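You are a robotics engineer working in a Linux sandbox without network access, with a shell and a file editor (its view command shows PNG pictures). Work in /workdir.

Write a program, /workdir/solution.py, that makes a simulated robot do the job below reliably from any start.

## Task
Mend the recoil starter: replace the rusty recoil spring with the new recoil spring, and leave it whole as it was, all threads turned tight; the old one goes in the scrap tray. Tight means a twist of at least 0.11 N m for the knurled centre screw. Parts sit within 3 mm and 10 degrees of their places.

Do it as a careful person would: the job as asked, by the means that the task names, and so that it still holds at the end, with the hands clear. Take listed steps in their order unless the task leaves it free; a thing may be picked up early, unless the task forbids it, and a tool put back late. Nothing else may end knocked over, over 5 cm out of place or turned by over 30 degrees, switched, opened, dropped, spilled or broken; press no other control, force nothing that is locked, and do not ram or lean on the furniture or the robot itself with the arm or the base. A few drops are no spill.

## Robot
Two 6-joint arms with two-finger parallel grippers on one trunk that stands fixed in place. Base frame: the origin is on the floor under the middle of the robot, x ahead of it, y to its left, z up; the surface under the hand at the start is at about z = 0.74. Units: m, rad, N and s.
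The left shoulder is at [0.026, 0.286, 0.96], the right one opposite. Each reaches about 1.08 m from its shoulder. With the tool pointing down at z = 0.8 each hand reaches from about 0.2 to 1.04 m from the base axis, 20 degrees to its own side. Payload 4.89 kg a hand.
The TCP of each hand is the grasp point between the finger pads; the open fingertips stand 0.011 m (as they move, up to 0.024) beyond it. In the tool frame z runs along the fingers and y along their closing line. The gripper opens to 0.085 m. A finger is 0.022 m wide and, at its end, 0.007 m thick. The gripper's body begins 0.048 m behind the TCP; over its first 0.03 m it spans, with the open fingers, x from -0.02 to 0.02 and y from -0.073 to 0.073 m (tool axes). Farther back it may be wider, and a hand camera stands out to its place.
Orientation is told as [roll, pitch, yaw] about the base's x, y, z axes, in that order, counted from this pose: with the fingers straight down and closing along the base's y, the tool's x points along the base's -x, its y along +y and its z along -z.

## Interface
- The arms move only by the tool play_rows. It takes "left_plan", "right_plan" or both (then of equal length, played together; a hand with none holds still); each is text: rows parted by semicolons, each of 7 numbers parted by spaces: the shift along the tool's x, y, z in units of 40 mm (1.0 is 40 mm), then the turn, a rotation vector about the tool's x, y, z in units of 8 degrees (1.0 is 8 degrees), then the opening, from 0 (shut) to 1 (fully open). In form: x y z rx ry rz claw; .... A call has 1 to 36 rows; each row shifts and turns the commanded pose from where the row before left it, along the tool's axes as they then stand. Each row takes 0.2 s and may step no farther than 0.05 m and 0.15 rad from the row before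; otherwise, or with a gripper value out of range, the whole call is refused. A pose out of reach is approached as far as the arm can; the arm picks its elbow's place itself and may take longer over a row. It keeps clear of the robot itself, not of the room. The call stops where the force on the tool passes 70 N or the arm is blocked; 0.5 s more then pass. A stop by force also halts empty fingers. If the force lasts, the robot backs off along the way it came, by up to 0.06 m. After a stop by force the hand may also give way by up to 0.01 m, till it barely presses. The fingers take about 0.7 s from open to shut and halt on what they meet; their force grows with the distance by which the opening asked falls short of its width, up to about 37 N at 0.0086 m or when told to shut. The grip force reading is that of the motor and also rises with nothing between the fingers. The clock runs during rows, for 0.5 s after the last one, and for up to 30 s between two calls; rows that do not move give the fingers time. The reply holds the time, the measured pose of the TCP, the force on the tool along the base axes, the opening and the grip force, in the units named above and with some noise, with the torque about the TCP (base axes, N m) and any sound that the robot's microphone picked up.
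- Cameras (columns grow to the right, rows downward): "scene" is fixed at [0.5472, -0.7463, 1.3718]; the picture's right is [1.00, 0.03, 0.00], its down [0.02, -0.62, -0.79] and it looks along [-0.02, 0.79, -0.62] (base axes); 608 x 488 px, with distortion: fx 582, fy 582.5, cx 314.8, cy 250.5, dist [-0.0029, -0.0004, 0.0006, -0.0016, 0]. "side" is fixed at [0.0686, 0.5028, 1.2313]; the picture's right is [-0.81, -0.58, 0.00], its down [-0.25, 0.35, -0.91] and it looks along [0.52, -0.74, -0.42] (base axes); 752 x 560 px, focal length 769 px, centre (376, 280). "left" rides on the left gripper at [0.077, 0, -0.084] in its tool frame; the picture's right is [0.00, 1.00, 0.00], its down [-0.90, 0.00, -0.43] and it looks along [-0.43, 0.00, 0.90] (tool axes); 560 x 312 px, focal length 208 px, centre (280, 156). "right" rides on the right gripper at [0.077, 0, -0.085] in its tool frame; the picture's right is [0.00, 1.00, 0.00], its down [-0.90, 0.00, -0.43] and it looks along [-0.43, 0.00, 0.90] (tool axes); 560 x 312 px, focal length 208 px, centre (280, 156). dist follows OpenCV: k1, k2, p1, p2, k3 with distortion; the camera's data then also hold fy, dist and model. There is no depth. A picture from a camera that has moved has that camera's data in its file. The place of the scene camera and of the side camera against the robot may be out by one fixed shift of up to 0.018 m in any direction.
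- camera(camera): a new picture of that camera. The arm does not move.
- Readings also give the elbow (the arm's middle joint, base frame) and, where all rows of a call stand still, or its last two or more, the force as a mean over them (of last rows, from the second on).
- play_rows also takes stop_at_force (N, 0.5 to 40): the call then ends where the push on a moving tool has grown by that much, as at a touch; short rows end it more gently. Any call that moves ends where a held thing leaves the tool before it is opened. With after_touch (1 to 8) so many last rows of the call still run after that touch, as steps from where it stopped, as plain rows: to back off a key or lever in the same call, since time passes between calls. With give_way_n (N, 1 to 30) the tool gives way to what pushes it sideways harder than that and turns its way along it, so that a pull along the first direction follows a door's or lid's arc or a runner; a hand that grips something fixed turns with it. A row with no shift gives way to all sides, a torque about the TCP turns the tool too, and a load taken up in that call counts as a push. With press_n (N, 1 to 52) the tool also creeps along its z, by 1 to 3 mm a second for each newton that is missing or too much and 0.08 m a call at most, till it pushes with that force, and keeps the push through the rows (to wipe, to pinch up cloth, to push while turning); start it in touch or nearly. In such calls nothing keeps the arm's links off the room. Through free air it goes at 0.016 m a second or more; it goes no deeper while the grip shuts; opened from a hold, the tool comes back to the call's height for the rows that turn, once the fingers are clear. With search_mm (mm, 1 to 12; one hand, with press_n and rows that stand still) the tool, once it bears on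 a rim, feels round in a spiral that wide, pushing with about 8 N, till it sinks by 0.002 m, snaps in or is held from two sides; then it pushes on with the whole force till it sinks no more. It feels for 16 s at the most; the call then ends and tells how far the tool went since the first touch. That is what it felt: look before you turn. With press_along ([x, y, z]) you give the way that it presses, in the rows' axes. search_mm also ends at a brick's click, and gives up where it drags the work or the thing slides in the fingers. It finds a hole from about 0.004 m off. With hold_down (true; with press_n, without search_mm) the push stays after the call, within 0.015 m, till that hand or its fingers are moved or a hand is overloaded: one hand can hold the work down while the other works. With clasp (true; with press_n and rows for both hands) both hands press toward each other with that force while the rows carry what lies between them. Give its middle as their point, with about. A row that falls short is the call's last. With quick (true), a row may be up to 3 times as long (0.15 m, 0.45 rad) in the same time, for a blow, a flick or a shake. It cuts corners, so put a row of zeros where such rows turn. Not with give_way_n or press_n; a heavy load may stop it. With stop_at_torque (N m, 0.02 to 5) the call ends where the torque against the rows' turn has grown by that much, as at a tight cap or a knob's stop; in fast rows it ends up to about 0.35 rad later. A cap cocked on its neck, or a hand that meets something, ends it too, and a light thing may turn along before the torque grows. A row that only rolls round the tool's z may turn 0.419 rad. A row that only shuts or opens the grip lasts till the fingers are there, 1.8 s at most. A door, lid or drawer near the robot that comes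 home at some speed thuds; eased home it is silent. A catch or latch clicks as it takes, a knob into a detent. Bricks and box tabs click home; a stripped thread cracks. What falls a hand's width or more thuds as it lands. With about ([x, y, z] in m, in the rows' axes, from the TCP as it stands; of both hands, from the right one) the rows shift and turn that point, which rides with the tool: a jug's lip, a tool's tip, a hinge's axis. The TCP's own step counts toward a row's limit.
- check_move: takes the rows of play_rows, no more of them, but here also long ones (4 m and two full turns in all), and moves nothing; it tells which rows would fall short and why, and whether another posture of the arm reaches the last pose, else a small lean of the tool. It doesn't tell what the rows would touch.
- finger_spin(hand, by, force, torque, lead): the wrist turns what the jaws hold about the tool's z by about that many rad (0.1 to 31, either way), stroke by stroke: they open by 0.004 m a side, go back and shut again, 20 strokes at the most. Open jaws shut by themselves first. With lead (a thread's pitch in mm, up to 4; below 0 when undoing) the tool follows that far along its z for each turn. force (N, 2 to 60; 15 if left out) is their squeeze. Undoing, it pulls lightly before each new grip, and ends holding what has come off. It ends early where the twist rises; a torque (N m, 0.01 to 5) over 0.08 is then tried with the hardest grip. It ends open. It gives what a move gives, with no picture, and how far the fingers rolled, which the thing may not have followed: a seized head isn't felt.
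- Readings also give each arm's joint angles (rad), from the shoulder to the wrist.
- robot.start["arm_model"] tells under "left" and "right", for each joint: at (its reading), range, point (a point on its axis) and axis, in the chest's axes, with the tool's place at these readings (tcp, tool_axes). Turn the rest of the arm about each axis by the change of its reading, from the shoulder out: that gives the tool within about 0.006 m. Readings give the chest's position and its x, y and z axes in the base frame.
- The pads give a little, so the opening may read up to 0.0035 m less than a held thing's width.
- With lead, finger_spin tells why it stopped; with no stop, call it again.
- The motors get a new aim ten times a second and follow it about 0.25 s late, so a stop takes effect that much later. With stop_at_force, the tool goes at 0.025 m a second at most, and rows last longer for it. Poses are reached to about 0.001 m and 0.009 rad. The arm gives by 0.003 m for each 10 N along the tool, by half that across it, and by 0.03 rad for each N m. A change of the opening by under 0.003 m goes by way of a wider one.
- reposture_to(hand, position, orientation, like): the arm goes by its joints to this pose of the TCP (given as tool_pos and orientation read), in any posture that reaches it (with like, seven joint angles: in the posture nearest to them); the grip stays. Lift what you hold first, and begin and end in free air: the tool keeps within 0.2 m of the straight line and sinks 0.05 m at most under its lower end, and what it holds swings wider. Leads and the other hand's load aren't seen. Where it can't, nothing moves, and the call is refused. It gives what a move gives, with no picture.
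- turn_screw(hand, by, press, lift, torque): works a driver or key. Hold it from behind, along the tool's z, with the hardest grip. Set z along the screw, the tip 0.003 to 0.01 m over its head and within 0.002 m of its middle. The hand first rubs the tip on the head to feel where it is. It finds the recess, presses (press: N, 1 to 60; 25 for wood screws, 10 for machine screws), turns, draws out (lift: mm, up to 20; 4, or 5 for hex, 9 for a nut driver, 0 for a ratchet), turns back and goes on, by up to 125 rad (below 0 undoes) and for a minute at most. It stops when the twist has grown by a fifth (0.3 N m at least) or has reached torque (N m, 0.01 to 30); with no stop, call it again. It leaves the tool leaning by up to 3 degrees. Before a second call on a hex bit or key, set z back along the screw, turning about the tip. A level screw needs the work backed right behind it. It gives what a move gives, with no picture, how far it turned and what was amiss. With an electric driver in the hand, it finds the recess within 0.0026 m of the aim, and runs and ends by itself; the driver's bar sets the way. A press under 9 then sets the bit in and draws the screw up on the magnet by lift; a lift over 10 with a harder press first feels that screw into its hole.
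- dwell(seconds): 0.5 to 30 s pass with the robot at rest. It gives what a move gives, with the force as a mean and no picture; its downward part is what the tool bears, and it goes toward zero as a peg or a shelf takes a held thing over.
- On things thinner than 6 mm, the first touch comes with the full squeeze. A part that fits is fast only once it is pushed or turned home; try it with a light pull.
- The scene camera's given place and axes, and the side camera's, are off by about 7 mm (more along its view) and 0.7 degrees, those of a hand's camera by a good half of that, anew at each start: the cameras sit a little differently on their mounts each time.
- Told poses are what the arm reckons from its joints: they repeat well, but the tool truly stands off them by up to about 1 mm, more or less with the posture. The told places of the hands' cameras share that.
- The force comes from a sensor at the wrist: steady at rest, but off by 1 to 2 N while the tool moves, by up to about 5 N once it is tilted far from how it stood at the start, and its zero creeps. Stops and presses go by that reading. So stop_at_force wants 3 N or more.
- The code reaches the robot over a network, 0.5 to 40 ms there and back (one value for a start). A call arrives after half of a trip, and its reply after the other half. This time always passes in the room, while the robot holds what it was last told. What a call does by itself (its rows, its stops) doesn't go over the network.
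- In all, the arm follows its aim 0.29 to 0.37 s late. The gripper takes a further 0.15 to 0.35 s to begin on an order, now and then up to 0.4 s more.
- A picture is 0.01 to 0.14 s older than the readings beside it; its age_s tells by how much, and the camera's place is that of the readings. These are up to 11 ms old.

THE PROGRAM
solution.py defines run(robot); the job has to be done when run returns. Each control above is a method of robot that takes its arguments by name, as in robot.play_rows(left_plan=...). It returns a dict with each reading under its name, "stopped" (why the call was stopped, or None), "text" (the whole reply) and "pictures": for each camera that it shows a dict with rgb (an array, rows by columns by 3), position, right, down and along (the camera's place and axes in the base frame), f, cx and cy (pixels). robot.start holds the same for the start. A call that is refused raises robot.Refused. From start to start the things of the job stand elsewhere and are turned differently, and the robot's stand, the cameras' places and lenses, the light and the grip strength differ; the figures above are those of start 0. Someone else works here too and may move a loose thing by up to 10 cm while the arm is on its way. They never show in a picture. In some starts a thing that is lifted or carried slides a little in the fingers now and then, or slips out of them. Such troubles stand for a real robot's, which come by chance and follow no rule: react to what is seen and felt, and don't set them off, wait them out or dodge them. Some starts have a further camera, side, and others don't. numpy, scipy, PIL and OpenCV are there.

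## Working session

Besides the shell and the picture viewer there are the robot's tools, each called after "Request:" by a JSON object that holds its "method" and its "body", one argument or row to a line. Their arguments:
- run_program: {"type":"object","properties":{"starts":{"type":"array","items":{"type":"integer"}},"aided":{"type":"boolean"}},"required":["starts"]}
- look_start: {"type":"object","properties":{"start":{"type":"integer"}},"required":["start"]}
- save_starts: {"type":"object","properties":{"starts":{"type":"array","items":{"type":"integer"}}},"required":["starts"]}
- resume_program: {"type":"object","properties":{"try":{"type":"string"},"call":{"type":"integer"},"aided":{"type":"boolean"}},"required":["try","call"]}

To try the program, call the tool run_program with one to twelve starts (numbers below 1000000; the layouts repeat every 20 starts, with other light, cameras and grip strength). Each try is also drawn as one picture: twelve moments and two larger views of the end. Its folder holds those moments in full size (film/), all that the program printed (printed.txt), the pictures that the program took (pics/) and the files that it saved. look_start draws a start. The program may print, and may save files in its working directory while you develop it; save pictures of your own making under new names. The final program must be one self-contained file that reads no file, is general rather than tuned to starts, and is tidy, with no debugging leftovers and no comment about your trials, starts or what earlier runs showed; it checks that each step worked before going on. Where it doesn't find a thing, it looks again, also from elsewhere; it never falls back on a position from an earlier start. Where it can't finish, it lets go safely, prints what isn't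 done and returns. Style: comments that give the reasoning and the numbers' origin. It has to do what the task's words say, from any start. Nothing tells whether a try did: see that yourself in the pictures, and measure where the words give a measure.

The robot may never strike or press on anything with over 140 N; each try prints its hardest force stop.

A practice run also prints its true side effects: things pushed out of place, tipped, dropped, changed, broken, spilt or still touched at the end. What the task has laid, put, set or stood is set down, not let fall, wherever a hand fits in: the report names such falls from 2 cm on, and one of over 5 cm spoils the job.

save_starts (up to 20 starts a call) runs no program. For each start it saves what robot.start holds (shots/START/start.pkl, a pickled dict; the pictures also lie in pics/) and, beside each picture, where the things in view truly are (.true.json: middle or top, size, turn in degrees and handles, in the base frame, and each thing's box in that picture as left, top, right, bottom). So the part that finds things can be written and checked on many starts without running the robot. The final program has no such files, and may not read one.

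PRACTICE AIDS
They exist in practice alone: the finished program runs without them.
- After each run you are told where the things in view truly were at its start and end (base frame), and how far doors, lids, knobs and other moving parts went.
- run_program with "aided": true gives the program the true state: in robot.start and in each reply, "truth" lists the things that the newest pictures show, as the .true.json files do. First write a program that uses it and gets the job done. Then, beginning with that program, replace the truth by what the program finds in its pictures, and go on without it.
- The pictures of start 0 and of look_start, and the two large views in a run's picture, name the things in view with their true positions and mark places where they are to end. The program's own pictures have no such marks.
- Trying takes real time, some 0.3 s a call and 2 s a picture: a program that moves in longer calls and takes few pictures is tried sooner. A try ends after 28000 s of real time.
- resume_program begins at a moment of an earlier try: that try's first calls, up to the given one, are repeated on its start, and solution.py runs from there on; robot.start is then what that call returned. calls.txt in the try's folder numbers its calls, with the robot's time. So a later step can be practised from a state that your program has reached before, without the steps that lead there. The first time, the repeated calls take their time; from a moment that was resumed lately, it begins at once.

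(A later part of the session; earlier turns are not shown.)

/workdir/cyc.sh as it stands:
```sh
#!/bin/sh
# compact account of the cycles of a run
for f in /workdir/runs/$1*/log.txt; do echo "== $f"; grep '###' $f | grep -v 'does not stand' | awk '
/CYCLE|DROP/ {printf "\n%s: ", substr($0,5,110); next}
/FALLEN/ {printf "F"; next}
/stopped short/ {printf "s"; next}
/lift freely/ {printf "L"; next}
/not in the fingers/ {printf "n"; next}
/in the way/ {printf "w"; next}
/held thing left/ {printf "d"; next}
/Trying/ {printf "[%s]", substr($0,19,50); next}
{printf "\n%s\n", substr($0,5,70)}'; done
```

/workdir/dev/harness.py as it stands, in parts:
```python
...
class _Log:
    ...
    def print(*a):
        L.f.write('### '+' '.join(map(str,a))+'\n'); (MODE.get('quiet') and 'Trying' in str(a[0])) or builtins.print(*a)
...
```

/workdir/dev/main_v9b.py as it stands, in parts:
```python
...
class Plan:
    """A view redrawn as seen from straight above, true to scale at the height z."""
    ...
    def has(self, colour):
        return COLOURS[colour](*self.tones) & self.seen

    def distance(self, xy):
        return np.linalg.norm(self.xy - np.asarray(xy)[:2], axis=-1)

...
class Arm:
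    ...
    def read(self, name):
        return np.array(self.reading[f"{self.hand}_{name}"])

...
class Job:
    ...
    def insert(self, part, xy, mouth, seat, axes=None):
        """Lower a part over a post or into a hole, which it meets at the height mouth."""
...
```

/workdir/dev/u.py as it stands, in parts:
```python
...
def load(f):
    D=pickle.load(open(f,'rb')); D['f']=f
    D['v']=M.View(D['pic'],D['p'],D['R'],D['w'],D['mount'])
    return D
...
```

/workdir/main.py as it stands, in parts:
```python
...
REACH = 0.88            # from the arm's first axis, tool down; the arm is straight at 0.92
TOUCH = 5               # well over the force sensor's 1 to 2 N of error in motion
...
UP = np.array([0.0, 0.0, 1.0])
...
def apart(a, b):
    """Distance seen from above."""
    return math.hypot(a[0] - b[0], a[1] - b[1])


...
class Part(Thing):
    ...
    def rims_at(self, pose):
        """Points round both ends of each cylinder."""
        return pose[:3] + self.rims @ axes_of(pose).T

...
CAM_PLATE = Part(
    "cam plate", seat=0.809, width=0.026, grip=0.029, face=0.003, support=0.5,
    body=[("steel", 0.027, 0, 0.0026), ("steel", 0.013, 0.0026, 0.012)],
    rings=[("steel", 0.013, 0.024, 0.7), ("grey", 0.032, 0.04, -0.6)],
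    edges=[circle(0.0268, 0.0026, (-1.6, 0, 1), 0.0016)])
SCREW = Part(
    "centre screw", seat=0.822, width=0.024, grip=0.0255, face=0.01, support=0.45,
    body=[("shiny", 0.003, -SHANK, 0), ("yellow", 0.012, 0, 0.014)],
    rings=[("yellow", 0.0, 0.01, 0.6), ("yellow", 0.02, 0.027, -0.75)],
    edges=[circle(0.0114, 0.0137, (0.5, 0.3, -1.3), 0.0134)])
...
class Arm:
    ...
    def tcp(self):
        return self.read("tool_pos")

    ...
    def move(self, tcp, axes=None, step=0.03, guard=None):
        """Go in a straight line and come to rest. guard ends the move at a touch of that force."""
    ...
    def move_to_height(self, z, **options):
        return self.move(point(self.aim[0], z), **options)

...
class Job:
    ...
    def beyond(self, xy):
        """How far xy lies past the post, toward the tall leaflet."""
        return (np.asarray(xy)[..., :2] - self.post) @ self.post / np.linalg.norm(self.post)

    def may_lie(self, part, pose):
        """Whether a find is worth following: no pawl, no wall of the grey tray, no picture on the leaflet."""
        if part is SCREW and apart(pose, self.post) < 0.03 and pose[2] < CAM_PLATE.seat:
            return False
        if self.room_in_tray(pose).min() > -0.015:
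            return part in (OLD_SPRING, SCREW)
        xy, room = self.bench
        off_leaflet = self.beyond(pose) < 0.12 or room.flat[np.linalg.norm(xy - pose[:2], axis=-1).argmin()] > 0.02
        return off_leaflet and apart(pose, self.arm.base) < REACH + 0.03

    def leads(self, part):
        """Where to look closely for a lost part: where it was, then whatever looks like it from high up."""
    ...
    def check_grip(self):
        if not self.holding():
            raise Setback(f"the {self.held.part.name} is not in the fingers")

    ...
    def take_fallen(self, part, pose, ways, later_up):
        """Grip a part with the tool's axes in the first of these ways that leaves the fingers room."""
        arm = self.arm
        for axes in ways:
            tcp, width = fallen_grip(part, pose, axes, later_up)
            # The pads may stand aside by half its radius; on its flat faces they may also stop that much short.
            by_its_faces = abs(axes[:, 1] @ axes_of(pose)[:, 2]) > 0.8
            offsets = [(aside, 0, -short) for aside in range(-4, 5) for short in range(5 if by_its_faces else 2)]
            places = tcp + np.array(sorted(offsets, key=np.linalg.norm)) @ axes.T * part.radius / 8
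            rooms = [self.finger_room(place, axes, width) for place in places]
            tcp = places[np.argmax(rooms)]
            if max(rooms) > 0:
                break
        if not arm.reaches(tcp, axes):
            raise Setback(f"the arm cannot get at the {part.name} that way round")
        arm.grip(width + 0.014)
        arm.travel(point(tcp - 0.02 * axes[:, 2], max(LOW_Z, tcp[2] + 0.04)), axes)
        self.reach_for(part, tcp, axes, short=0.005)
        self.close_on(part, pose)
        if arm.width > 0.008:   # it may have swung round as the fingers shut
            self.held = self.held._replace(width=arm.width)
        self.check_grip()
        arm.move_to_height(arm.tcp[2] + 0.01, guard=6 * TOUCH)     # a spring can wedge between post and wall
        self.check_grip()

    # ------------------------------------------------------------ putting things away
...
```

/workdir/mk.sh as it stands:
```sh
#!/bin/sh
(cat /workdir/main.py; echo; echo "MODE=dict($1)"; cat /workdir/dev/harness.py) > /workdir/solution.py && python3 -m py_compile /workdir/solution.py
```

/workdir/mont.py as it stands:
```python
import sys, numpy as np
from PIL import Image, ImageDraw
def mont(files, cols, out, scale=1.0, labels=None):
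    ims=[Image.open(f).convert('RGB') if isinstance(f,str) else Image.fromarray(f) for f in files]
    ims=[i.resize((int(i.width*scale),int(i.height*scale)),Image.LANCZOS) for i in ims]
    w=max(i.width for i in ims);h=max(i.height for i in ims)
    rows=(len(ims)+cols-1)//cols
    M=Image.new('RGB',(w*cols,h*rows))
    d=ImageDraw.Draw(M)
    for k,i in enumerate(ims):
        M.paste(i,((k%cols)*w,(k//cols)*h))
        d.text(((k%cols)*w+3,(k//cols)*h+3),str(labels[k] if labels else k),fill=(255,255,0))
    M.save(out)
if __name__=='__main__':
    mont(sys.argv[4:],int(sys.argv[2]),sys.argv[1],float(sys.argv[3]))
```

```bash
cd /workdir && sed -n 117,172p runs/068_start317/log.txt | cut -c1-330; tail -1 runs/068_start317/log.txt; ls runs/068_start317 | head -30; cat dev/u.py
```

```text
### FALLEN 96 centre screw views 3 like 0.80 err [1.2, -0.4, -3.3] slant [29.0, 96.0] true [30.0, 17.0] z795 tilt 101
 97  329.9 cycle>set_upright>find_lane>map_bench>views_from_high>vantages>grip p[538.3, 135.0, 879.9] o[0.0, 0.0, 1.57] w85.1 F[0.0, 0.0, 0.1]
 98  332.8 cycle>set_upright>find_lane>map_bench>views_from_high>travel>move_to_height>move p[538.8, 135.5, 1120.5] o[0.0, 0.0, 1.57] w85.1 F[-0.8, 0.1, -0.5]
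 99  336.3 cycle>set_upright>find_lane>map_bench>views_from_high>travel>move p[299.7, 119.6, 1120.5] o[0.0, -0.0, 0.01] w85.1 F[-0.7, -0.1, 0.3]
100 PIC cycle>set_upright>find_lane>map_bench>views_from_high>look
106  338.2 cycle>set_upright>turn_over>take_fallen>grip p[299.9, 119.6, 1120.5] o[0.0, -0.0, 0.01] w37.6 F[0.3, -0.5, 0.4]
107  341.1 cycle>set_upright>turn_over>take_fallen>travel>move p[547.0, 139.4, 1120.6] o[-0.0, -0.0, 0.5] w37.6 F[-0.8, 0.0, 0.1]
108  344.0 cycle>set_upright>turn_over>take_fallen>travel>move p[546.5, 139.3, 880.0] o[0.0, 0.0, 0.5] w37.6 F[-0.2, 0.1, 0.2]
109  347.3 cycle>set_upright>turn_over>take_fallen>reach_for>settle>move p[546.8, 139.4, 830.1] o[0.0, 0.0, 0.5] w37.6 F[-1.2, -0.2, 0.3]
110  349.4 cycle>set_upright>turn_over>take_fallen>reach_for>move p[546.0, 139.9, 809.4] o[0.0, 0.0, 0.5] w37.6 F[-1.2, 0.7, 0.0]
111  350.6 cycle>set_upright>turn_over>take_fallen>close_on>grip p[546.0, 139.9, 809.5] o[0.0, 0.0, 0.5] w23.2 F[-1.2, 0.7, 0.1]
112  352.3 cycle>set_upright>turn_over>take_fallen>move_to_height>move p[546.2, 139.8, 819.4] o[0.0, 0.0, 0.5] w23.2 F[-1.5, 0.8, -1.6] HELD knurl true[7.8, 0.5, 15.4] est[6.8, -0.6, 18.4] tilt 101/90
113  354.1 cycle>set_upright>turn_over>carry>lift>move_to_height>move p[546.6, 140.1, 832.6] o[0.0, -0.0, 0.5] w23.2 F[-1.0, 1.4, -0.9] HELD knurl true[7.4, -0.1, 18.6] est[6.8, -0.6, 18.4] tilt 83/90 !! stopped in row 6 (left hand): the force on the tool changed by as much as was asked; the commanded pose now lies on the row's 
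### Trying again: the centre screw does not lift freely.
114  355.7 cycle>set_upright>withdraw>move_to_height>move p[546.6, 139.8, 814.2] o[0.0, -0.0, 0.5] w23.2 F[-1.6, 0.2, -0.9] HELD knurl true[7.3, 0.2, 17.2] est[6.8, -0.6, 18.4] tilt 87/90 !! stopped in row 6 (left hand): the force on the tool changed by as much as was asked; the commanded pose now lies on the row's line, as far 
115  357.0 cycle>set_upright>withdraw>let_go>grip p[546.7, 139.5, 815.2] o[0.0, -0.0, 0.5] w37.6 F[-1.1, 0.8, -0.5]
116  360.9 cycle>set_upright>withdraw>move_to_height>move p[546.1, 139.8, 880.4] o[0.0, -0.0, 0.5] w37.6 F[-1.5, 0.8, -0.1]
117  362.6 cycle>set_upright>hunt>grip p[546.1, 139.8, 880.4] o[0.0, -0.0, 0.5] w85.1 F[-1.5, 1.0, 0.1]
118  366.7 cycle>set_upright>hunt>look_round>travel>move p[540.9, 136.1, 880.4] o[0.0, -0.0, -1.57] w85.1 F[-0.5, 0.2, -0.5]
119 PIC cycle>set_upright>hunt>look_round>look
120  370.2 cycle>set_upright>hunt>look_round>travel>move p[541.4, 136.1, 880.9] o[-0.0, 0.0, 0.0] w85.1 F[-1.3, 0.3, -0.3]
121 PIC cycle>set_upright>hunt>look_round>look
122  373.8 cycle>set_upright>hunt>look_round>travel>move p[541.2, 136.1, 880.6] o[0.0, -0.0, 1.58] w85.1 F[-0.6, 0.5, -0.8]
123 PIC cycle>set_upright>hunt>look_round>look
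### FALLEN 123 centre screw views 3 like 0.79 err [0.8, -0.2, -2.8] slant [28.0, 98.0] true [30.0, 17.0] z794 tilt 101
125  377.0 cycle>set_upright>turn_over>take_fallen>grip p[541.2, 136.1, 880.6] o[0.0, -0.0, 1.57] w38.0 F[-0.8, 0.4, -0.6]
126  379.7 cycle>set_upright>turn_over>take_fallen>travel>move p[546.7, 139.1, 880.7] o[0.0, -0.0, 0.49] w38.0 F[-0.5, 0.1, -0.2]
127  383.0 cycle>set_upright>turn_over>take_fallen>reach_for>settle>move p[546.1, 139.5, 829.9] o[0.0, -0.0, 0.49] w38.0 F[-0.5, -0.2, 0.1]
128  384.9 cycle>set_upright>turn_over>take_fallen>reach_for>move p[546.5, 139.3, 810.9] o[0.0, -0.0, 0.49] w38.0 F[-1.1, 0.8, -0.1]
129  386.4 cycle>set_upright>turn_over>take_fallen>close_on>grip p[546.6, 139.3, 811.0] o[0.0, -0.0, 0.49] w23.2 F[-0.9, 1.5, 0.1]
130  388.1 cycle>set_upright>turn_over>take_fallen>move_to_height>move p[546.4, 139.6, 820.9] o[0.0, -0.0, 0.49] w23.2 F[-0.9, 0.7, -2.0] HELD knurl true[8.4, -0.2, 16.9] est[7.4, 0.5, 20.5] tilt 101/90
131  389.7 cycle>set_upright>turn_over>carry>lift>move_to_height>move p[546.0, 140.1, 832.9] o[0.0, -0.0, 0.49] w23.2 F[-1.0, 0.3, -0.7] HELD knurl true[7.8, 0.0, 19.9] est[7.4, 0.5, 20.5] tilt 77/90 !! stopped in row 6 (left hand): the force on the tool changed by as much as was asked; the commanded pose now lies on the row's l
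### Trying again: the centre screw does not lift freely.
132  391.3 cycle>set_upright>withdraw>move_to_height>move p[546.6, 139.5, 817.0] o[-0.0, 0.0, 0.49] w23.2 F[-1.0, 1.0, -0.1] HELD knurl true[8.4, 0.1, 19.0] est[7.4, 0.5, 20.5] tilt 82/90 !! stopped in row 5 (left hand): the force on the tool changed by as much as was asked; the commanded pose now lies on the row's line, as far 
133  392.6 cycle>set_upright>withdraw>let_go>grip p[546.5, 139.5, 817.8] o[-0.0, 0.0, 0.49] w37.2 F[-1.1, -0.1, 0.2]
134  396.3 cycle>set_upright>withdraw>move_to_height>move p[546.2, 139.4, 879.9] o[-0.0, 0.0, 0.49] w37.2 F[-1.4, 1.2, -0.7]
135  398.0 cycle>set_upright>hunt>grip p[546.2, 139.4, 879.9] o[-0.0, 0.0, 0.49] w84.7 F[-1.6, 1.1, -0.7]
136  402.1 cycle>set_upright>hunt>look_round>travel>move p[539.3, 136.8, 880.1] o[0.0, 0.0, -1.57] w84.7 F[-0.3, 0.6, -0.8]
137 PIC cycle>set_upright>hunt>look_round>look
138  405.7 cycle>set_upright>hunt>look_round>travel>move p[539.2, 136.7, 880.1] o[0.0, -0.0, -0.0] w84.7 F[-1.0, 0.3, -0.4]
139 PIC cycle>set_upright>hunt>look_round>look
140  409.2 cycle>set_upright>hunt>look_round>travel>move p[539.1, 136.6, 880.0] o[0.0, 0.0, 1.57] w84.7 F[-1.5, -0.1, -0.1]
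141 PIC cycle>set_upright>hunt>look_round>look
### FALLEN 141 centre screw views 3 like 0.79 err [0.8, 0.1, -1.9] slant [30.0, 98.0] true [30.0, 17.0] z794 tilt 101
143  412.2 cycle>set_upright>turn_over>take_fallen>grip p[539.1, 136.6, 880.0] o[0.0, -0.0, 1.57] w38.0 F[-1.4, -0.4, -0.1]
144  414.9 cycle>set_upright>turn_over>take_fallen>travel>move p[546.0, 139.7, 880.2] o[0.0, 0.0, 0.52] w38.0 F[-1.2, 0.9, 0.3]
145  418.1 cycle>set_upright>turn_over>take_fallen>reach_for>settle>move p[546.2, 139.6, 829.6] o[0.0, 0.0, 0.52] w37.6 F[-0.8, 0.7, -0.4]
146  419.4 cycle>set_upright>turn_over>take_fallen>reach_for>settle>move p[546.2, 139.6, 829.6] o[0.0, 0.0, 0.52] w37.6 F[-1.0, 0.9, -0.5]
147  420.7 cycle>set_upright>turn_over>take_fallen>reach_for>settle>move p[546.2, 140.7, 829.7] o[0.0, 0.0, 0.52] w38.0 F[-0.6, 0.2, -0.4]
148  422.9 cycle>set_upright>turn_over>take_fallen>reach_for>move p[545.0, 140.3, 809.4] o[-0.0, -0.0, 0.52] w37.6 F[-0.6, 0.2, -0.2]
149  424.3 cycle>set_upright>turn_over>take_fallen>close_on>grip p[545.0, 140.3, 809.5] o[-0.0, -0.0, 0.52] w23.2 F[-0.4, 0.4, -0.1]
150  425.8 cycle>set_upright>turn_over>take_fallen>move_to_height>move p[545.2, 140.2, 819.4] o[-0.0, -0.0, 0.52] w23.2 F[-0.3, -0.2, -1.6] HELD knurl true[7.2, -0.2, 15.4] est[6.4, -0.6, 18.2] tilt 101/90
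151  427.5 cycle>set_upright>turn_over>carry>lift>move_to_height>move p[545.9, 140.8, 831.9] o[-0.0, -0.01, 0.52] w23.2 F[-0.2, 0.3, -2.0] HELD knurl true[6.9, -0.0, 17.8] est[6.4, -0.6, 18.2] tilt 86/89 !! stopped in row 6 (left hand): the force on the tool changed by as much as was asked; the commanded pose now lies on the row
### Trying again: the centre screw does not lift freely.
152  429.2 cycle>set_upright>withdraw>move_to_height>move p[545.2, 139.5, 813.1] o[0.0, -0.01, 0.52] w23.2 F[-0.6, 0.5, 0.2] HELD knurl true[6.9, 0.4, 17.0] est[6.4, -0.6, 18.2] tilt 90/90 !! stopped in row 6 (left hand): the force on the tool changed by as much as was asked; the commanded pose now lies on the row's line, as far
153  430.5 cycle>set_upright>withdraw>let_go>grip p[545.4, 139.5, 814.2] o[0.0, -0.01, 0.52] w37.6 F[-0.4, 0.8, -0.1]
post [0.51015966 0.1203486 ] stand [ 0.50026761 -0.04517928] mount [-0.002  -0.0013  0.0045  0.0008 -0.0013 -0.0038] spots {}
c007.pkl
c010.pkl
c013.pkl
c016.pkl
c018.pkl
c021.pkl
c023.pkl
c027.pkl
c030.pkl
c033.pkl
c059.pkl
c063.pkl
c066.pkl
c077.pkl
c080.pkl
c082.pkl
c086.pkl
c088.pkl
c092.pkl
c094.pkl
c096.pkl
c100.pkl
c119.pkl
c121.pkl
c123.pkl
c137.pkl
c139.pkl
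c141.pkl
c157.pkl
c159.pkl
import sys,re,glob,pickle,math,numpy as np,cv2
sys.path.insert(0,'/workdir')
import main as M
from mont import mont
def pics(pat,key=''):
    for f in sorted(glob.glob('/workdir/runs/%s/log.txt'%pat)):
        for l in open(f):
            m=re.match(r'\s*(\d+) PIC (\S+)',l)
            if m and re.search(key,m[2]): yield f[:-7]+'c%03d.pkl'%int(m[1]),m[2]
def load(f):
    D=pickle.load(open(f,'rb')); D['f']=f
    D['v']=M.View(D['pic'],D['p'],D['R'],D['w'],D['mount'])
    return D
_H={}
def truth(f):
    d=f[:f.rindex('/')]
    if d not in _H: _H[d]=pickle.load(open(d+'/hist.pkl','rb'))
    D=pickle.load(open(f,'rb'))
    k=[i for i,h in enumerate(_H[d]) if h[0]=='camera'][sorted(glob.glob(d+'/c*.pkl'),key=lambda x:int(re.findall(r'c(\d+)\.pkl',x)[0])).index(f)]
    return _H[d][k][2]
def tag(f): return f.split('/')[-2][0:3]+'_'+f.split('start')[-1].replace('.pkl','')
NM={'new spring':'new recoil spring','rusty spring':'rusty recoil spring','centre screw':'knurled centre screw'}
DZ={'new spring':.0065,'rusty spring':.0065,'rope reel':.018,'cam plate':.006,'centre screw':.001,'friction coil':.008}
def ht(p):
    a=M.axes_of(p)[:,2]; return round(math.degrees(math.atan2(a[1],a[0]))),round(math.degrees(math.acos(np.clip(a[2],-1,1))))
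def err(part,p,T):
    t=T[NM.get(part.name,part.name)]
    return ((p[:3]+DZ[part.name]*M.axes_of(p)[:,2]-t['centre'])*1e3).round(1).tolist(),'z%.3f'%t['centre'][2],'head,tilt',ht(p),'true tilt',t.get('tilt'),'yaw',t.get('yaw')
def draw(D,part,p,half=45,size=270):
    v=D['v']; c=v.pixels(p[:3]); k=size/2/half
    A=np.array([[k,0,size/2-k*c[0]],[0,k,size/2-k*c[1]]]); im=cv2.warpAffine(D['pic']['rgb'],A,(size,size))
    for r in v.pixels(part.rims_at(p)):
        cv2.polylines(im,[cv2.convexHull((r@A[:,:2].T+A[:,2]).round().astype(np.int32))],True,(255,0,255),1)
    return im
```

```bash
cd /workdir && cat mont.py; python3 - <<'E'
import sys; sys.path.insert(0,'dev')
from u import *
ims=[load('runs/068_start317/c%03d.pkl'%k)['pic']['rgb'] for k in (92,94,96)]
ims+=[load(f)['pic']['rgb'] for f in sorted(glob.glob('runs/068_start316/c4[6-9]*.pkl'))[-6:-3]]
im=np.vstack([np.hstack(ims[0:2]),np.hstack([ims[2],ims[3]]),np.hstack(ims[4:6])])
cv2.imwrite('m.png',im[...,::-1])
E
awk '/CYCLE call 467/{f=1} f' runs/068_start316/log.txt | grep '###' | cut -c1-200 | head -30
```

```text
import sys, numpy as np
from PIL import Image, ImageDraw
def mont(files, cols, out, scale=1.0, labels=None):
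    ims=[Image.open(f).convert('RGB') if isinstance(f,str) else Image.fromarray(f) for f in files]
    ims=[i.resize((int(i.width*scale),int(i.height*scale)),Image.LANCZOS) for i in ims]
    w=max(i.width for i in ims);h=max(i.height for i in ims)
    rows=(len(ims)+cols-1)//cols
    M=Image.new('RGB',(w*cols,h*rows))
    d=ImageDraw.Draw(M)
    for k,i in enumerate(ims):
        M.paste(i,((k%cols)*w,(k//cols)*h))
        d.text(((k%cols)*w+3,(k//cols)*h+3),str(labels[k] if labels else k),fill=(255,255,0))
    M.save(out)
if __name__=='__main__':
    mont(sys.argv[4:],int(sys.argv[2]),sys.argv[1],float(sys.argv[3]))
### CYCLE call 467 off 90 -> r 128 z757 tilt 151
### Trying again: the centre screw does not stand where it was.
### Trying again: the centre screw does not stand where it was.
### FALLEN 486 centre screw views 3 like 0.82 err [5.5, 0.3, -5.2] slant [-171.0, 75.0] true [128.0, -13.0] z757 tilt 151
### FALLEN 494 centre screw views 3 like 0.84 err [7.3, -0.4, -4.4] slant [180.0, 88.0] true [128.0, -13.0] z757 tilt 151
### FALLEN 494 centre screw views 3 like 0.00 
### FALLEN 500 centre screw views 3 like 0.00 
### FALLEN 506 centre screw views 3 like 0.71 err [-119.5, 7.1, 32.2] slant [-119.0, 132.0] true [128.0, -13.0] z757 tilt 151
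### FALLEN 506 centre screw views 3 like 0.71 err [-125.8, -5.6, 47.2] slant [-119.0, 134.0] true [128.0, -13.0] z757 tilt 151
### FALLEN 506 centre screw views 3 like 0.00 
### FALLEN 512 centre screw views 3 like 0.63 err [-130.8, 36.9, 60.5] slant [105.0, 133.0] true [128.0, -13.0] z757 tilt 151
### FALLEN 519 centre screw views 3 like 0.00 
### FALLEN 519 centre screw views 3 like 0.00 
### FALLEN 526 centre screw views 3 like 0.76 err [5.8, -7.2, -5.2] slant [134.0, 75.0] true [128.0, -13.0] z757 tilt 151
### FALLEN 526 centre screw views 3 like 0.76 err [5.8, -6.1, -5.1] slant [130.0, 69.0] true [128.0, -13.0] z757 tilt 151
### FALLEN 526 centre screw views 3 like 0.76 err [5.8, -6.1, -5.1] slant [130.0, 69.0] true [128.0, -13.0] z757 tilt 151
### FALLEN 532 centre screw views 3 like 0.77 err [-4.4, -5.6, -5.5] slant [54.0, 68.0] true [128.0, -13.0] z757 tilt 151
### FALLEN 539 centre screw views 3 like 0.81 err [-1.4, 0.4, -0.3] slant [-26.0, 156.0] true [128.0, -13.0] z757 tilt 151
### FALLEN 539 centre screw views 3 like 0.77 err [-4.4, -5.6, -5.5] slant [54.0, 68.0] true [128.0, -13.0] z757 tilt 151
### FALLEN 545 centre screw views 3 like 0.80 err [-1.1, 0.8, -0.3] slant [-22.0, 156.0] true [128.0, -13.0] z757 tilt 151
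### FALLEN 545 centre screw views 3 like 0.77 err [-4.4, -5.6, -5.5] slant [54.0, 68.0] true [128.0, -13.0] z757 tilt 151
### FALLEN 551 centre screw views 3 like 0.82 err [-1.5, 0.4, 0.3] slant [-15.0, 157.0] true [128.0, -13.0] z757 tilt 151
### FALLEN 558 centre screw views 3 like 0.00 
### FALLEN 564 centre screw views 3 like 0.00 
### Stopped: the centre screw is nowhere to be seen within reach. Not done: cycle(j,SCREW,5,0.005,0.12,0.2,"into_stand").
```

View /workdir/m.png

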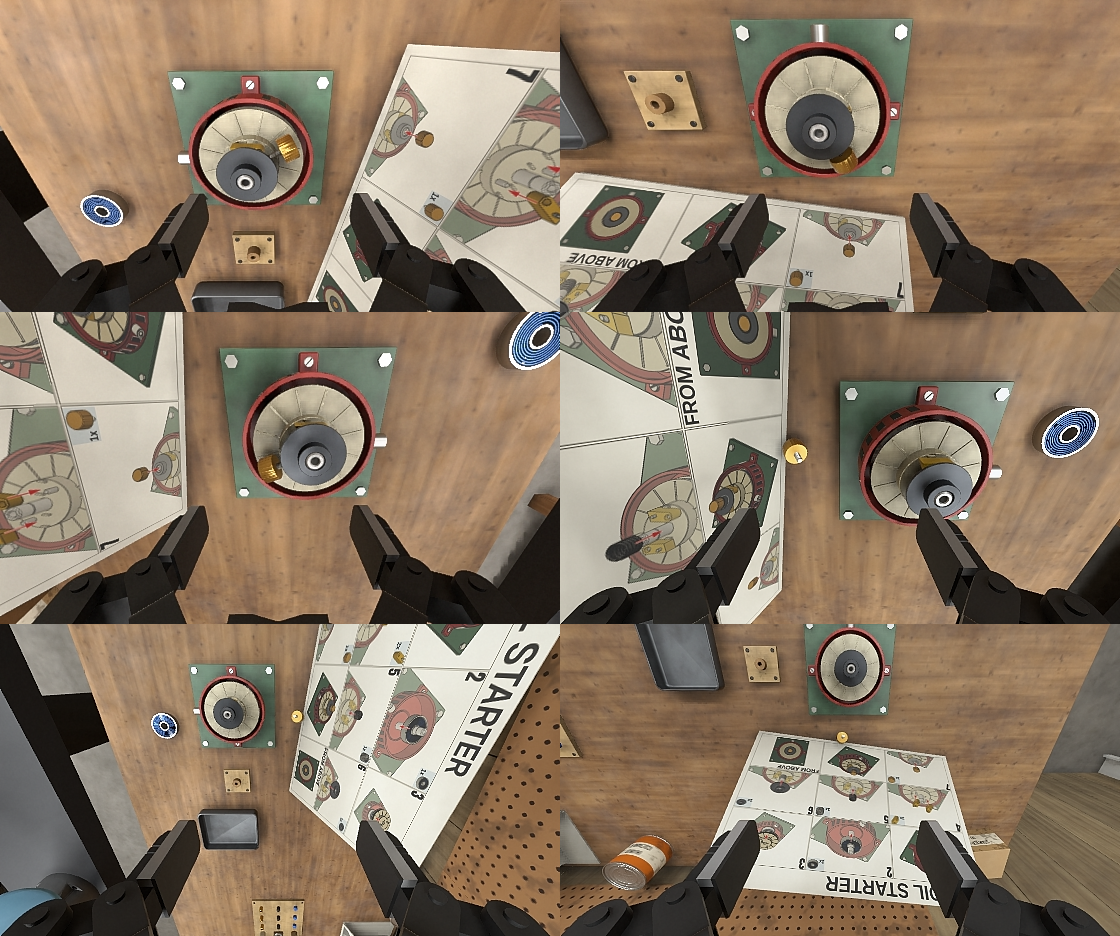

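```bash
cd /workdir && cat dev/t40.py | head -40; grep -n 'map_bench.*look' runs/068_start316/log.txt | head -3; tail -1 runs/068_start316/log.txt
```

```text
from u import *
def get(f):
    name,near,within,nv,t=pickle.load(open(f,'rb')); d=f[:f.rindex('/')]; n=int(f[-7:-4])
    cs=[c for c in sorted(glob.glob(d+'/c*.pkl')) if int(c[-7:-4])<=n][-3:]
    Ds=[load(c) for c in cs]
    return Ds,near,within,t
if __name__=='__main__':
  ims=[]
  for f in ('065_start307/f385','065_start309/f458','065_start309/f368','065_start306/f259'):
    Ds,near,within,t=get('/workdir/runs/%s.pkl'%f); vs=[D['v'] for D in Ds]; part=M.NEW_SPRING
    print(f,t['centre'],[l.round(3).tolist() for l in M.lumps(vs,part,near,within,())])
    p,a=M.fallen_pose(vs,part,np.array(t['centre']),0.05); print(a,ht(p))
    ims+=[draw(D,part,p,50,260) for D in Ds]
    for D in Ds:
        v=D['v']; D2=dict(D,pic=dict(rgb=np.uint8(np.dstack([v.has['shiny']*255,(v.glare>0)*120,v.has['blue']*255]))))
        ims.append(draw(D2,part,p,50,260))
  mont(ims,6,'/tmp/a.png')
30: 27 PIC survey>map_bench>views_from_high>look
132:111 PIC cycle>set_upright>find_lane>map_bench>views_from_high>look
240:202 PIC cycle>set_upright>find_lane>map_bench>views_from_high>look
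post [0.5593026  0.06986102] stand [ 0.54895719 -0.09511054] mount [-0.0035 -0.0016 -0.0011  0.0012 -0.0007  0.0075] spots {}
```

```bash
cd /workdir && cat > dev/t44.py <<'E'
from u import *
import ast,os
for f in sorted(glob.glob('/workdir/runs/0[4-6]*/log.txt')):
    L=open(f).read().split('\n')
    m=[re.match(r'\s*(\d+) PIC (survey|.*preset2?)>map_bench',l) for l in L]; m=[x for x in m if x]
    if not m: continue
    rows=[]
    for l in L:
        x=re.match(r'### FALLEN (\d+) (.*) views \d like (\S+) err (\[.*?\]) slant (\[.*?\]) true (\[.*?\]) z(\d+)',l)
        if x and float(x[3])>=0.35: rows.append(x)
    if not rows: continue
    fn=f[:-7]+'c%03d.pkl'%int(m[0][1])
    if not os.path.exists(fn): continue
    D=load(fn); post=D['post']
    if post is None: continue
    plan=M.Plan(D['v'],post-[0.1,0],0.5,M.BENCH_Z,cell=0.005)
    bare=cv2.medianBlur(plan.has('wood').astype(np.uint8),3)
    room=cv2.distanceTransform(np.pad(bare,1),cv2.DIST_L2,5)[1:-1,1:-1]*plan.cell
    for x in rows:
        e=np.array(ast.literal_eval(x[4])); t=np.array(ast.literal_eval(x[6])); p=post+(t+e[:2])/1e3; z=int(x[7])+e[2]
        b=(p-post)@post/np.linalg.norm(post)
        if b<0.115: continue
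        d=plan.distance(p); r0=room.flat[d.argmin()]
        if r0>0.02 or not (d<0.015).any(): continue
        print(f.split('/')[-2],x[1],x[2],x[3],'TRUE ' if np.linalg.norm(e[:2])<15 else 'false','b%.0f z%.0f room %.0f r10 %.0f r15 %.0f'%(b*1e3,z,r0*1e3,room[d<0.01].max()*1e3,room[d<0.015].max()*1e3))
E
cd dev && python3 t44.py > /tmp/o.txt; wc -l /tmp/o.txt; grep TRUE /tmp/o.txt | head -30; grep false /tmp/o.txt | sort -k12 -n -r | awk '{print}' | sort -t' ' -k13 -n -r | head -30
```

```text
21 /tmp/o.txt
068_start316 486 centre screw 0.82 TRUE  b131 z752 room 0 r10 7 r15 11
068_start316 494 centre screw 0.84 TRUE  b133 z753 room 0 r10 5 r15 10
068_start316 526 centre screw 0.76 TRUE  b130 z752 room 0 r10 5 r15 10
068_start316 526 centre screw 0.76 TRUE  b130 z752 room 0 r10 5 r15 10
068_start316 526 centre screw 0.76 TRUE  b130 z752 room 0 r10 5 r15 10
068_start316 532 centre screw 0.77 TRUE  b120 z752 room 5 r10 15 r15 20
068_start316 539 centre screw 0.81 TRUE  b124 z757 room 5 r10 11 r15 18
068_start316 539 centre screw 0.77 TRUE  b120 z752 room 5 r10 15 r15 20
068_start316 545 centre screw 0.80 TRUE  b124 z757 room 7 r10 14 r15 18
068_start316 545 centre screw 0.77 TRUE  b120 z752 room 5 r10 15 r15 20
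068_start316 551 centre screw 0.82 TRUE  b124 z757 room 5 r10 11 r15 18
066_start306 451 new spring 0.51 false b149 z766 room 0 r10 0 r15 0
066_start306 430 new spring 0.41 false b132 z764 room 0 r10 0 r15 0
065_start307 652 new spring 0.48 false b133 z748 room 0 r10 0 r15 0
065_start307 645 new spring 0.52 false b125 z761 room 5 r10 10 r15 15
065_start307 496 new spring 0.51 false b158 z758 room 0 r10 5 r15 10
065_start307 458 new spring 0.62 false b132 z777 room 5 r10 10 r15 15
065_start307 445 new spring 0.54 false b133 z750 room 0 r10 0 r15 0
065_start307 385 new spring 0.49 false b159 z758 room 0 r10 5 r15 10
045_start67 135 cam plate 0.37 false b393 z755 room 0 r10 0 r15 0
045_start67 131 cam plate 0.41 false b360 z764 room 0 r10 0 r15 0
```

```bash
cd /workdir && python3 - <<'E'
s=open('main.py').read()
old='''        xy, room = self.bench
        off_leaflet = self.beyond(pose) < 0.12 or room.flat[np.linalg.norm(xy - pose[:2], axis=-1).argmin()] > 0.02
        return off_leaflet and apart(pose, self.arm.base) < REACH + 0.03
'''
new='''        xy, room = self.bench
        on_bare_bench = room.flat[np.linalg.norm(xy - pose[:2], axis=-1).argmin()] > 0.02
        short_of_leaflet = self.beyond(pose) + min(part.radius, 0.03) < 0.15
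        return (on_bare_bench or short_of_leaflet) and apart(pose, self.arm.base) < REACH + 0.03
'''
assert old in s; s=s.replace(old,new)
old='''        arm.move_to_height(arm.tcp[2] + 0.01, guard=6 * TOUCH)     # a spring can wedge between post and wall
        self.check_grip()
'''
new='''        # A firm first pull, as a spring can wedge between post and wall. The screw's shank
        # may lie under the cam plate's rim, and then has to come out sideways.
        pull = 0.01 * UP
        if part is SCREW:
            gap = np.linalg.norm(part.rims_at(pose)[..., :2] - self.post, axis=-1).min() - CAM_PLATE.radius
            pull[:2] = max(0, 0.004 - gap) * (pose[:2] - self.post) / apart(pose, self.post) * (pose[2] < CAM_PLATE.seat)
        arm.move(arm.tcp + pull, guard=6 * TOUCH)
        self.check_grip()
'''
new='''        # A firm first pull, as a spring can wedge between post and wall. The screw's shank
        # may lie under the cam plate's rim, and then has to come out sideways.
        pull = 0.01 * UP
        if part is SCREW and pose[2] < CAM_PLATE.seat:
            nearest = np.linalg.norm(part.rims_at(pose)[..., :2] - self.post, axis=-1).min()
            pull[:2] = max(0, CAM_PLATE.radius + 0.004 - nearest) * (pose[:2] - self.post) / apart(pose, self.post)
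        arm.move(arm.tcp + pull, guard=6 * TOUCH)
        self.check_grip()
'''
assert old in s; s=s.replace(old,new)
open('main.py','w').write(s)
E
tail -1 runs/068_start317/log.txt; grep -m1 -A3 'tray' runs/068_start317/calls.txt | head -2; sed -n 76,79p runs/068_start317/calls.txt | cut -c1-150; python3 - <<'E'
import pickle
for f in ('runs/068_start317/c077.pkl','runs/068_start316/c467.pkl'):
    D=pickle.load(open(f,'rb')); print([D[k].tolist() for k in('post','stand','mount','tray')])
E
sed -n 465,469p runs/068_start316/calls.txt | cut -c1-150
```

```text
post [0.51015966 0.1203486 ] stand [ 0.50026761 -0.04517928] mount [-0.002  -0.0013  0.0045  0.0008 -0.0013 -0.0038] spots {}
76 301.1 s play_rows
77 301.1 s camera
78 302.3 s play_rows
79 303.6 s play_rows
[[0.5101596555499835, 0.12034859768923323], [0.5002676094771501, -0.04517927719812334], [-0.0020067574367087088, -0.0013350665489903694, 0.004543739409286907, 0.000776949720959635, -0.0012810554140122144, -0.0038289995799241664], [0.47024143114721356, -0.18601542515849198, 0.74, 0.0, 0.0, -0.00012352335443554382]]
[[0.5593026030525297, 0.06986101702868552], [0.5489571874960149, -0.09511054095734274], [-0.0035117862511221246, -0.001598212461357971, -0.0011371981171227146, 0.0012265717397671287, -0.0006831827775165198, 0.007546604332914912], [0.5191821524924004, -0.23643845111512693, 0.74, 0.0, 0.0, -0.000698329451790001]]
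465 1087.0 s play_rows
466 1088.5 s play_rows
467 1088.5 s camera
468 1089.7 s play_rows
469 1091.0 s play_rows
```

```bash
cd /workdir && python3 - <<'E'
s=open('main.py').read()
old='''        short_of_leaflet = self.beyond(pose) + min(part.radius, 0.03) < 0.15
'''
new='''        short_of_leaflet = self.beyond(pose) + min(part.radius, 0.03) < 0.15    # its foot, plus a find's 10 mm of error
'''
assert old in s; s=s.replace(old,new)
open('main.py','w').write(s)
E
awk 'length>120' main.py
./mk.sh "quiet=1,steps=['preset2(j,[0.51016,0.12035],[0.50027,-0.04518],[-0.00201,-0.00134,0.00454,0.00078,-0.00128,-0.00383],[0.47024,-0.18602,0.74,0,0,0],0)',2]"
```

```text
(no output)
```

Request:
{"method": "resume_program", "body": {
  "try": "068_start317",
  "call": 77,
  "aided": true
}}

```text
start 317: the program ran to its end; ended at 494 s after 91 calls; force stops 0; side effects: none; picture: runs/069_start317/film.png
truly, at the start (base frame, m): new recoil spring middle [0.305, 0.032, 0.747], turned -70.0 degrees; rope reel middle [0.51, 0.12, 0.785], turned -90.0 degrees; yellow starter pawl middle [0.51, 0.102, 0.8], turned -90.0 degrees; yellow starter pawl middle [0.51, 0.138, 0.8], turned 90.0 degrees; cam plate middle [0.51, 0.12, 0.815], turned -90.0 degrees; knurled centre screw middle [0.51, 0.12, 0.823], turned -90.0 degrees; scrap tray top [0.47, -0.185, 0.744], turned 90.0 degrees; scrap tray middle [0.47, -0.185, 0.754], turned -90.0 degrees; starter leaflet middle [0.717, 0.001, 0.873], turned -100.0 degrees
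truly, at the end (base frame, m): new recoil spring middle [0.305, 0.032, 0.747], turned -70.0 degrees; rope reel middle [0.51, 0.12, 0.785], turned -90.0 degrees; yellow starter pawl middle [0.51, 0.102, 0.8], turned -90.0 degrees; yellow starter pawl middle [0.51, 0.139, 0.8], turned 89.0 degrees; friction coil middle [0.51, 0.12, 0.801], turned -90.0 degrees; cam plate middle [0.51, 0.12, 0.815], turned -91.0 degrees; knurled centre screw middle [0.5, -0.046, 0.763], turned 135.0 degrees; scrap tray top [0.47, -0.185, 0.744], turned 90.0 degrees; starter leaflet middle [0.717, 0.001, 0.873], turned -100.0 degrees; scrap tray middle [0.47, -0.185, 0.754], turned -90.0 degrees; bronze pivot bush middle [0.54, -0.57, 0.757], turned -90.0 degrees; bronze pivot bush middle [0.54, -0.52, 0.757], turned -90.0 degrees; rubber damper middle [0.598, -0.57, 0.756], turned -90.0 degrees; rubber damper middle [0.598, -0.52, 0.756], turned -90.0 degrees; needle bearing middle [0.656, -0.67, 0.773], turned -90.0 degrees
The starter is mended, and the rusty spring is in the scrap tray.
```

```bash
cd /workdir && ./cyc.sh 069; ./mk.sh "quiet=1,steps=['preset2(j,[0.55930,0.06986],[0.54896,-0.09511],[-0.00351,-0.00160,-0.00114,0.00123,-0.00068,0.00755],[0.51918,-0.23644,0.74,0,0,0],0)',2]"
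```

```text
== /workdir/runs/069_start317/log.txt
FF
The starter is mended, and the rusty spring is in the scrap tray.
```

Request:
{"method": "resume_program", "body": {
  "try": "068_start316",
  "call": 467,
  "aided": true
}}

```text
start 316: the program ran to its end; ended at 1395 s after 146 calls; force stops 0; side effects: none; picture: runs/070_start316/film.png
truly, at the start (base frame, m): new recoil spring middle [0.409, 0.037, 0.747], turned -149.0 degrees; rope reel middle [0.56, 0.07, 0.785], turned -90.0 degrees; yellow starter pawl middle [0.56, 0.052, 0.8], turned -90.0 degrees; yellow starter pawl middle [0.56, 0.088, 0.8], turned 90.0 degrees; cam plate middle [0.56, 0.07, 0.815], turned -90.0 degrees; knurled centre screw middle [0.56, 0.07, 0.823], turned -90.0 degrees; scrap tray top [0.52, -0.235, 0.744], turned 90.0 degrees; scrap tray middle [0.52, -0.235, 0.754], turned -90.0 degrees; starter leaflet middle [0.789, 0.073, 0.873], turned -100.0 degrees
truly, at the end (base frame, m): new recoil spring middle [0.409, 0.037, 0.747], turned -149.0 degrees; rope reel middle [0.559, 0.07, 0.785], turned -90.0 degrees; yellow starter pawl middle [0.56, 0.052, 0.8], turned -90.0 degrees; yellow starter pawl middle [0.56, 0.088, 0.8], turned 90.0 degrees; friction coil middle [0.56, 0.07, 0.801], turned -90.0 degrees; cam plate middle [0.559, 0.07, 0.815], turned -90.0 degrees; knurled centre screw middle [0.55, -0.095, 0.763], turned 43.0 degrees; scrap tray top [0.52, -0.235, 0.744], turned 90.0 degrees; scrap tray middle [0.52, -0.235, 0.754], turned -90.0 degrees; starter leaflet middle [0.803, 0.072, 0.873], turned -98.0 degrees; bronze pivot bush middle [0.59, -0.57, 0.757], turned -90.0 degrees; bronze pivot bush middle [0.59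, -0.62, 0.757], turned -90.0 degrees; rubber damper middle [0.648, -0.57, 0.756], turned -90.0 degrees; rubber damper middle [0.648, -0.62, 0.756], turned -90.0 degrees
The starter is mended, and the rusty spring is in the scrap tray.
```

```bash
cd /workdir && ./cyc.sh 070; cp main.py dev/main_v10.py; cp main.py solution.py; python3 -m pyflakes solution.py 2>/dev/null | head; awk 'length>120' solution.py; grep -n -i -E 'truth|pickle|open\(' solution.py
```

```text
== /workdir/runs/070_start316/log.txt
FFsFwFFF
The starter is mended, and the rusty spring is in the scrap tray.
```

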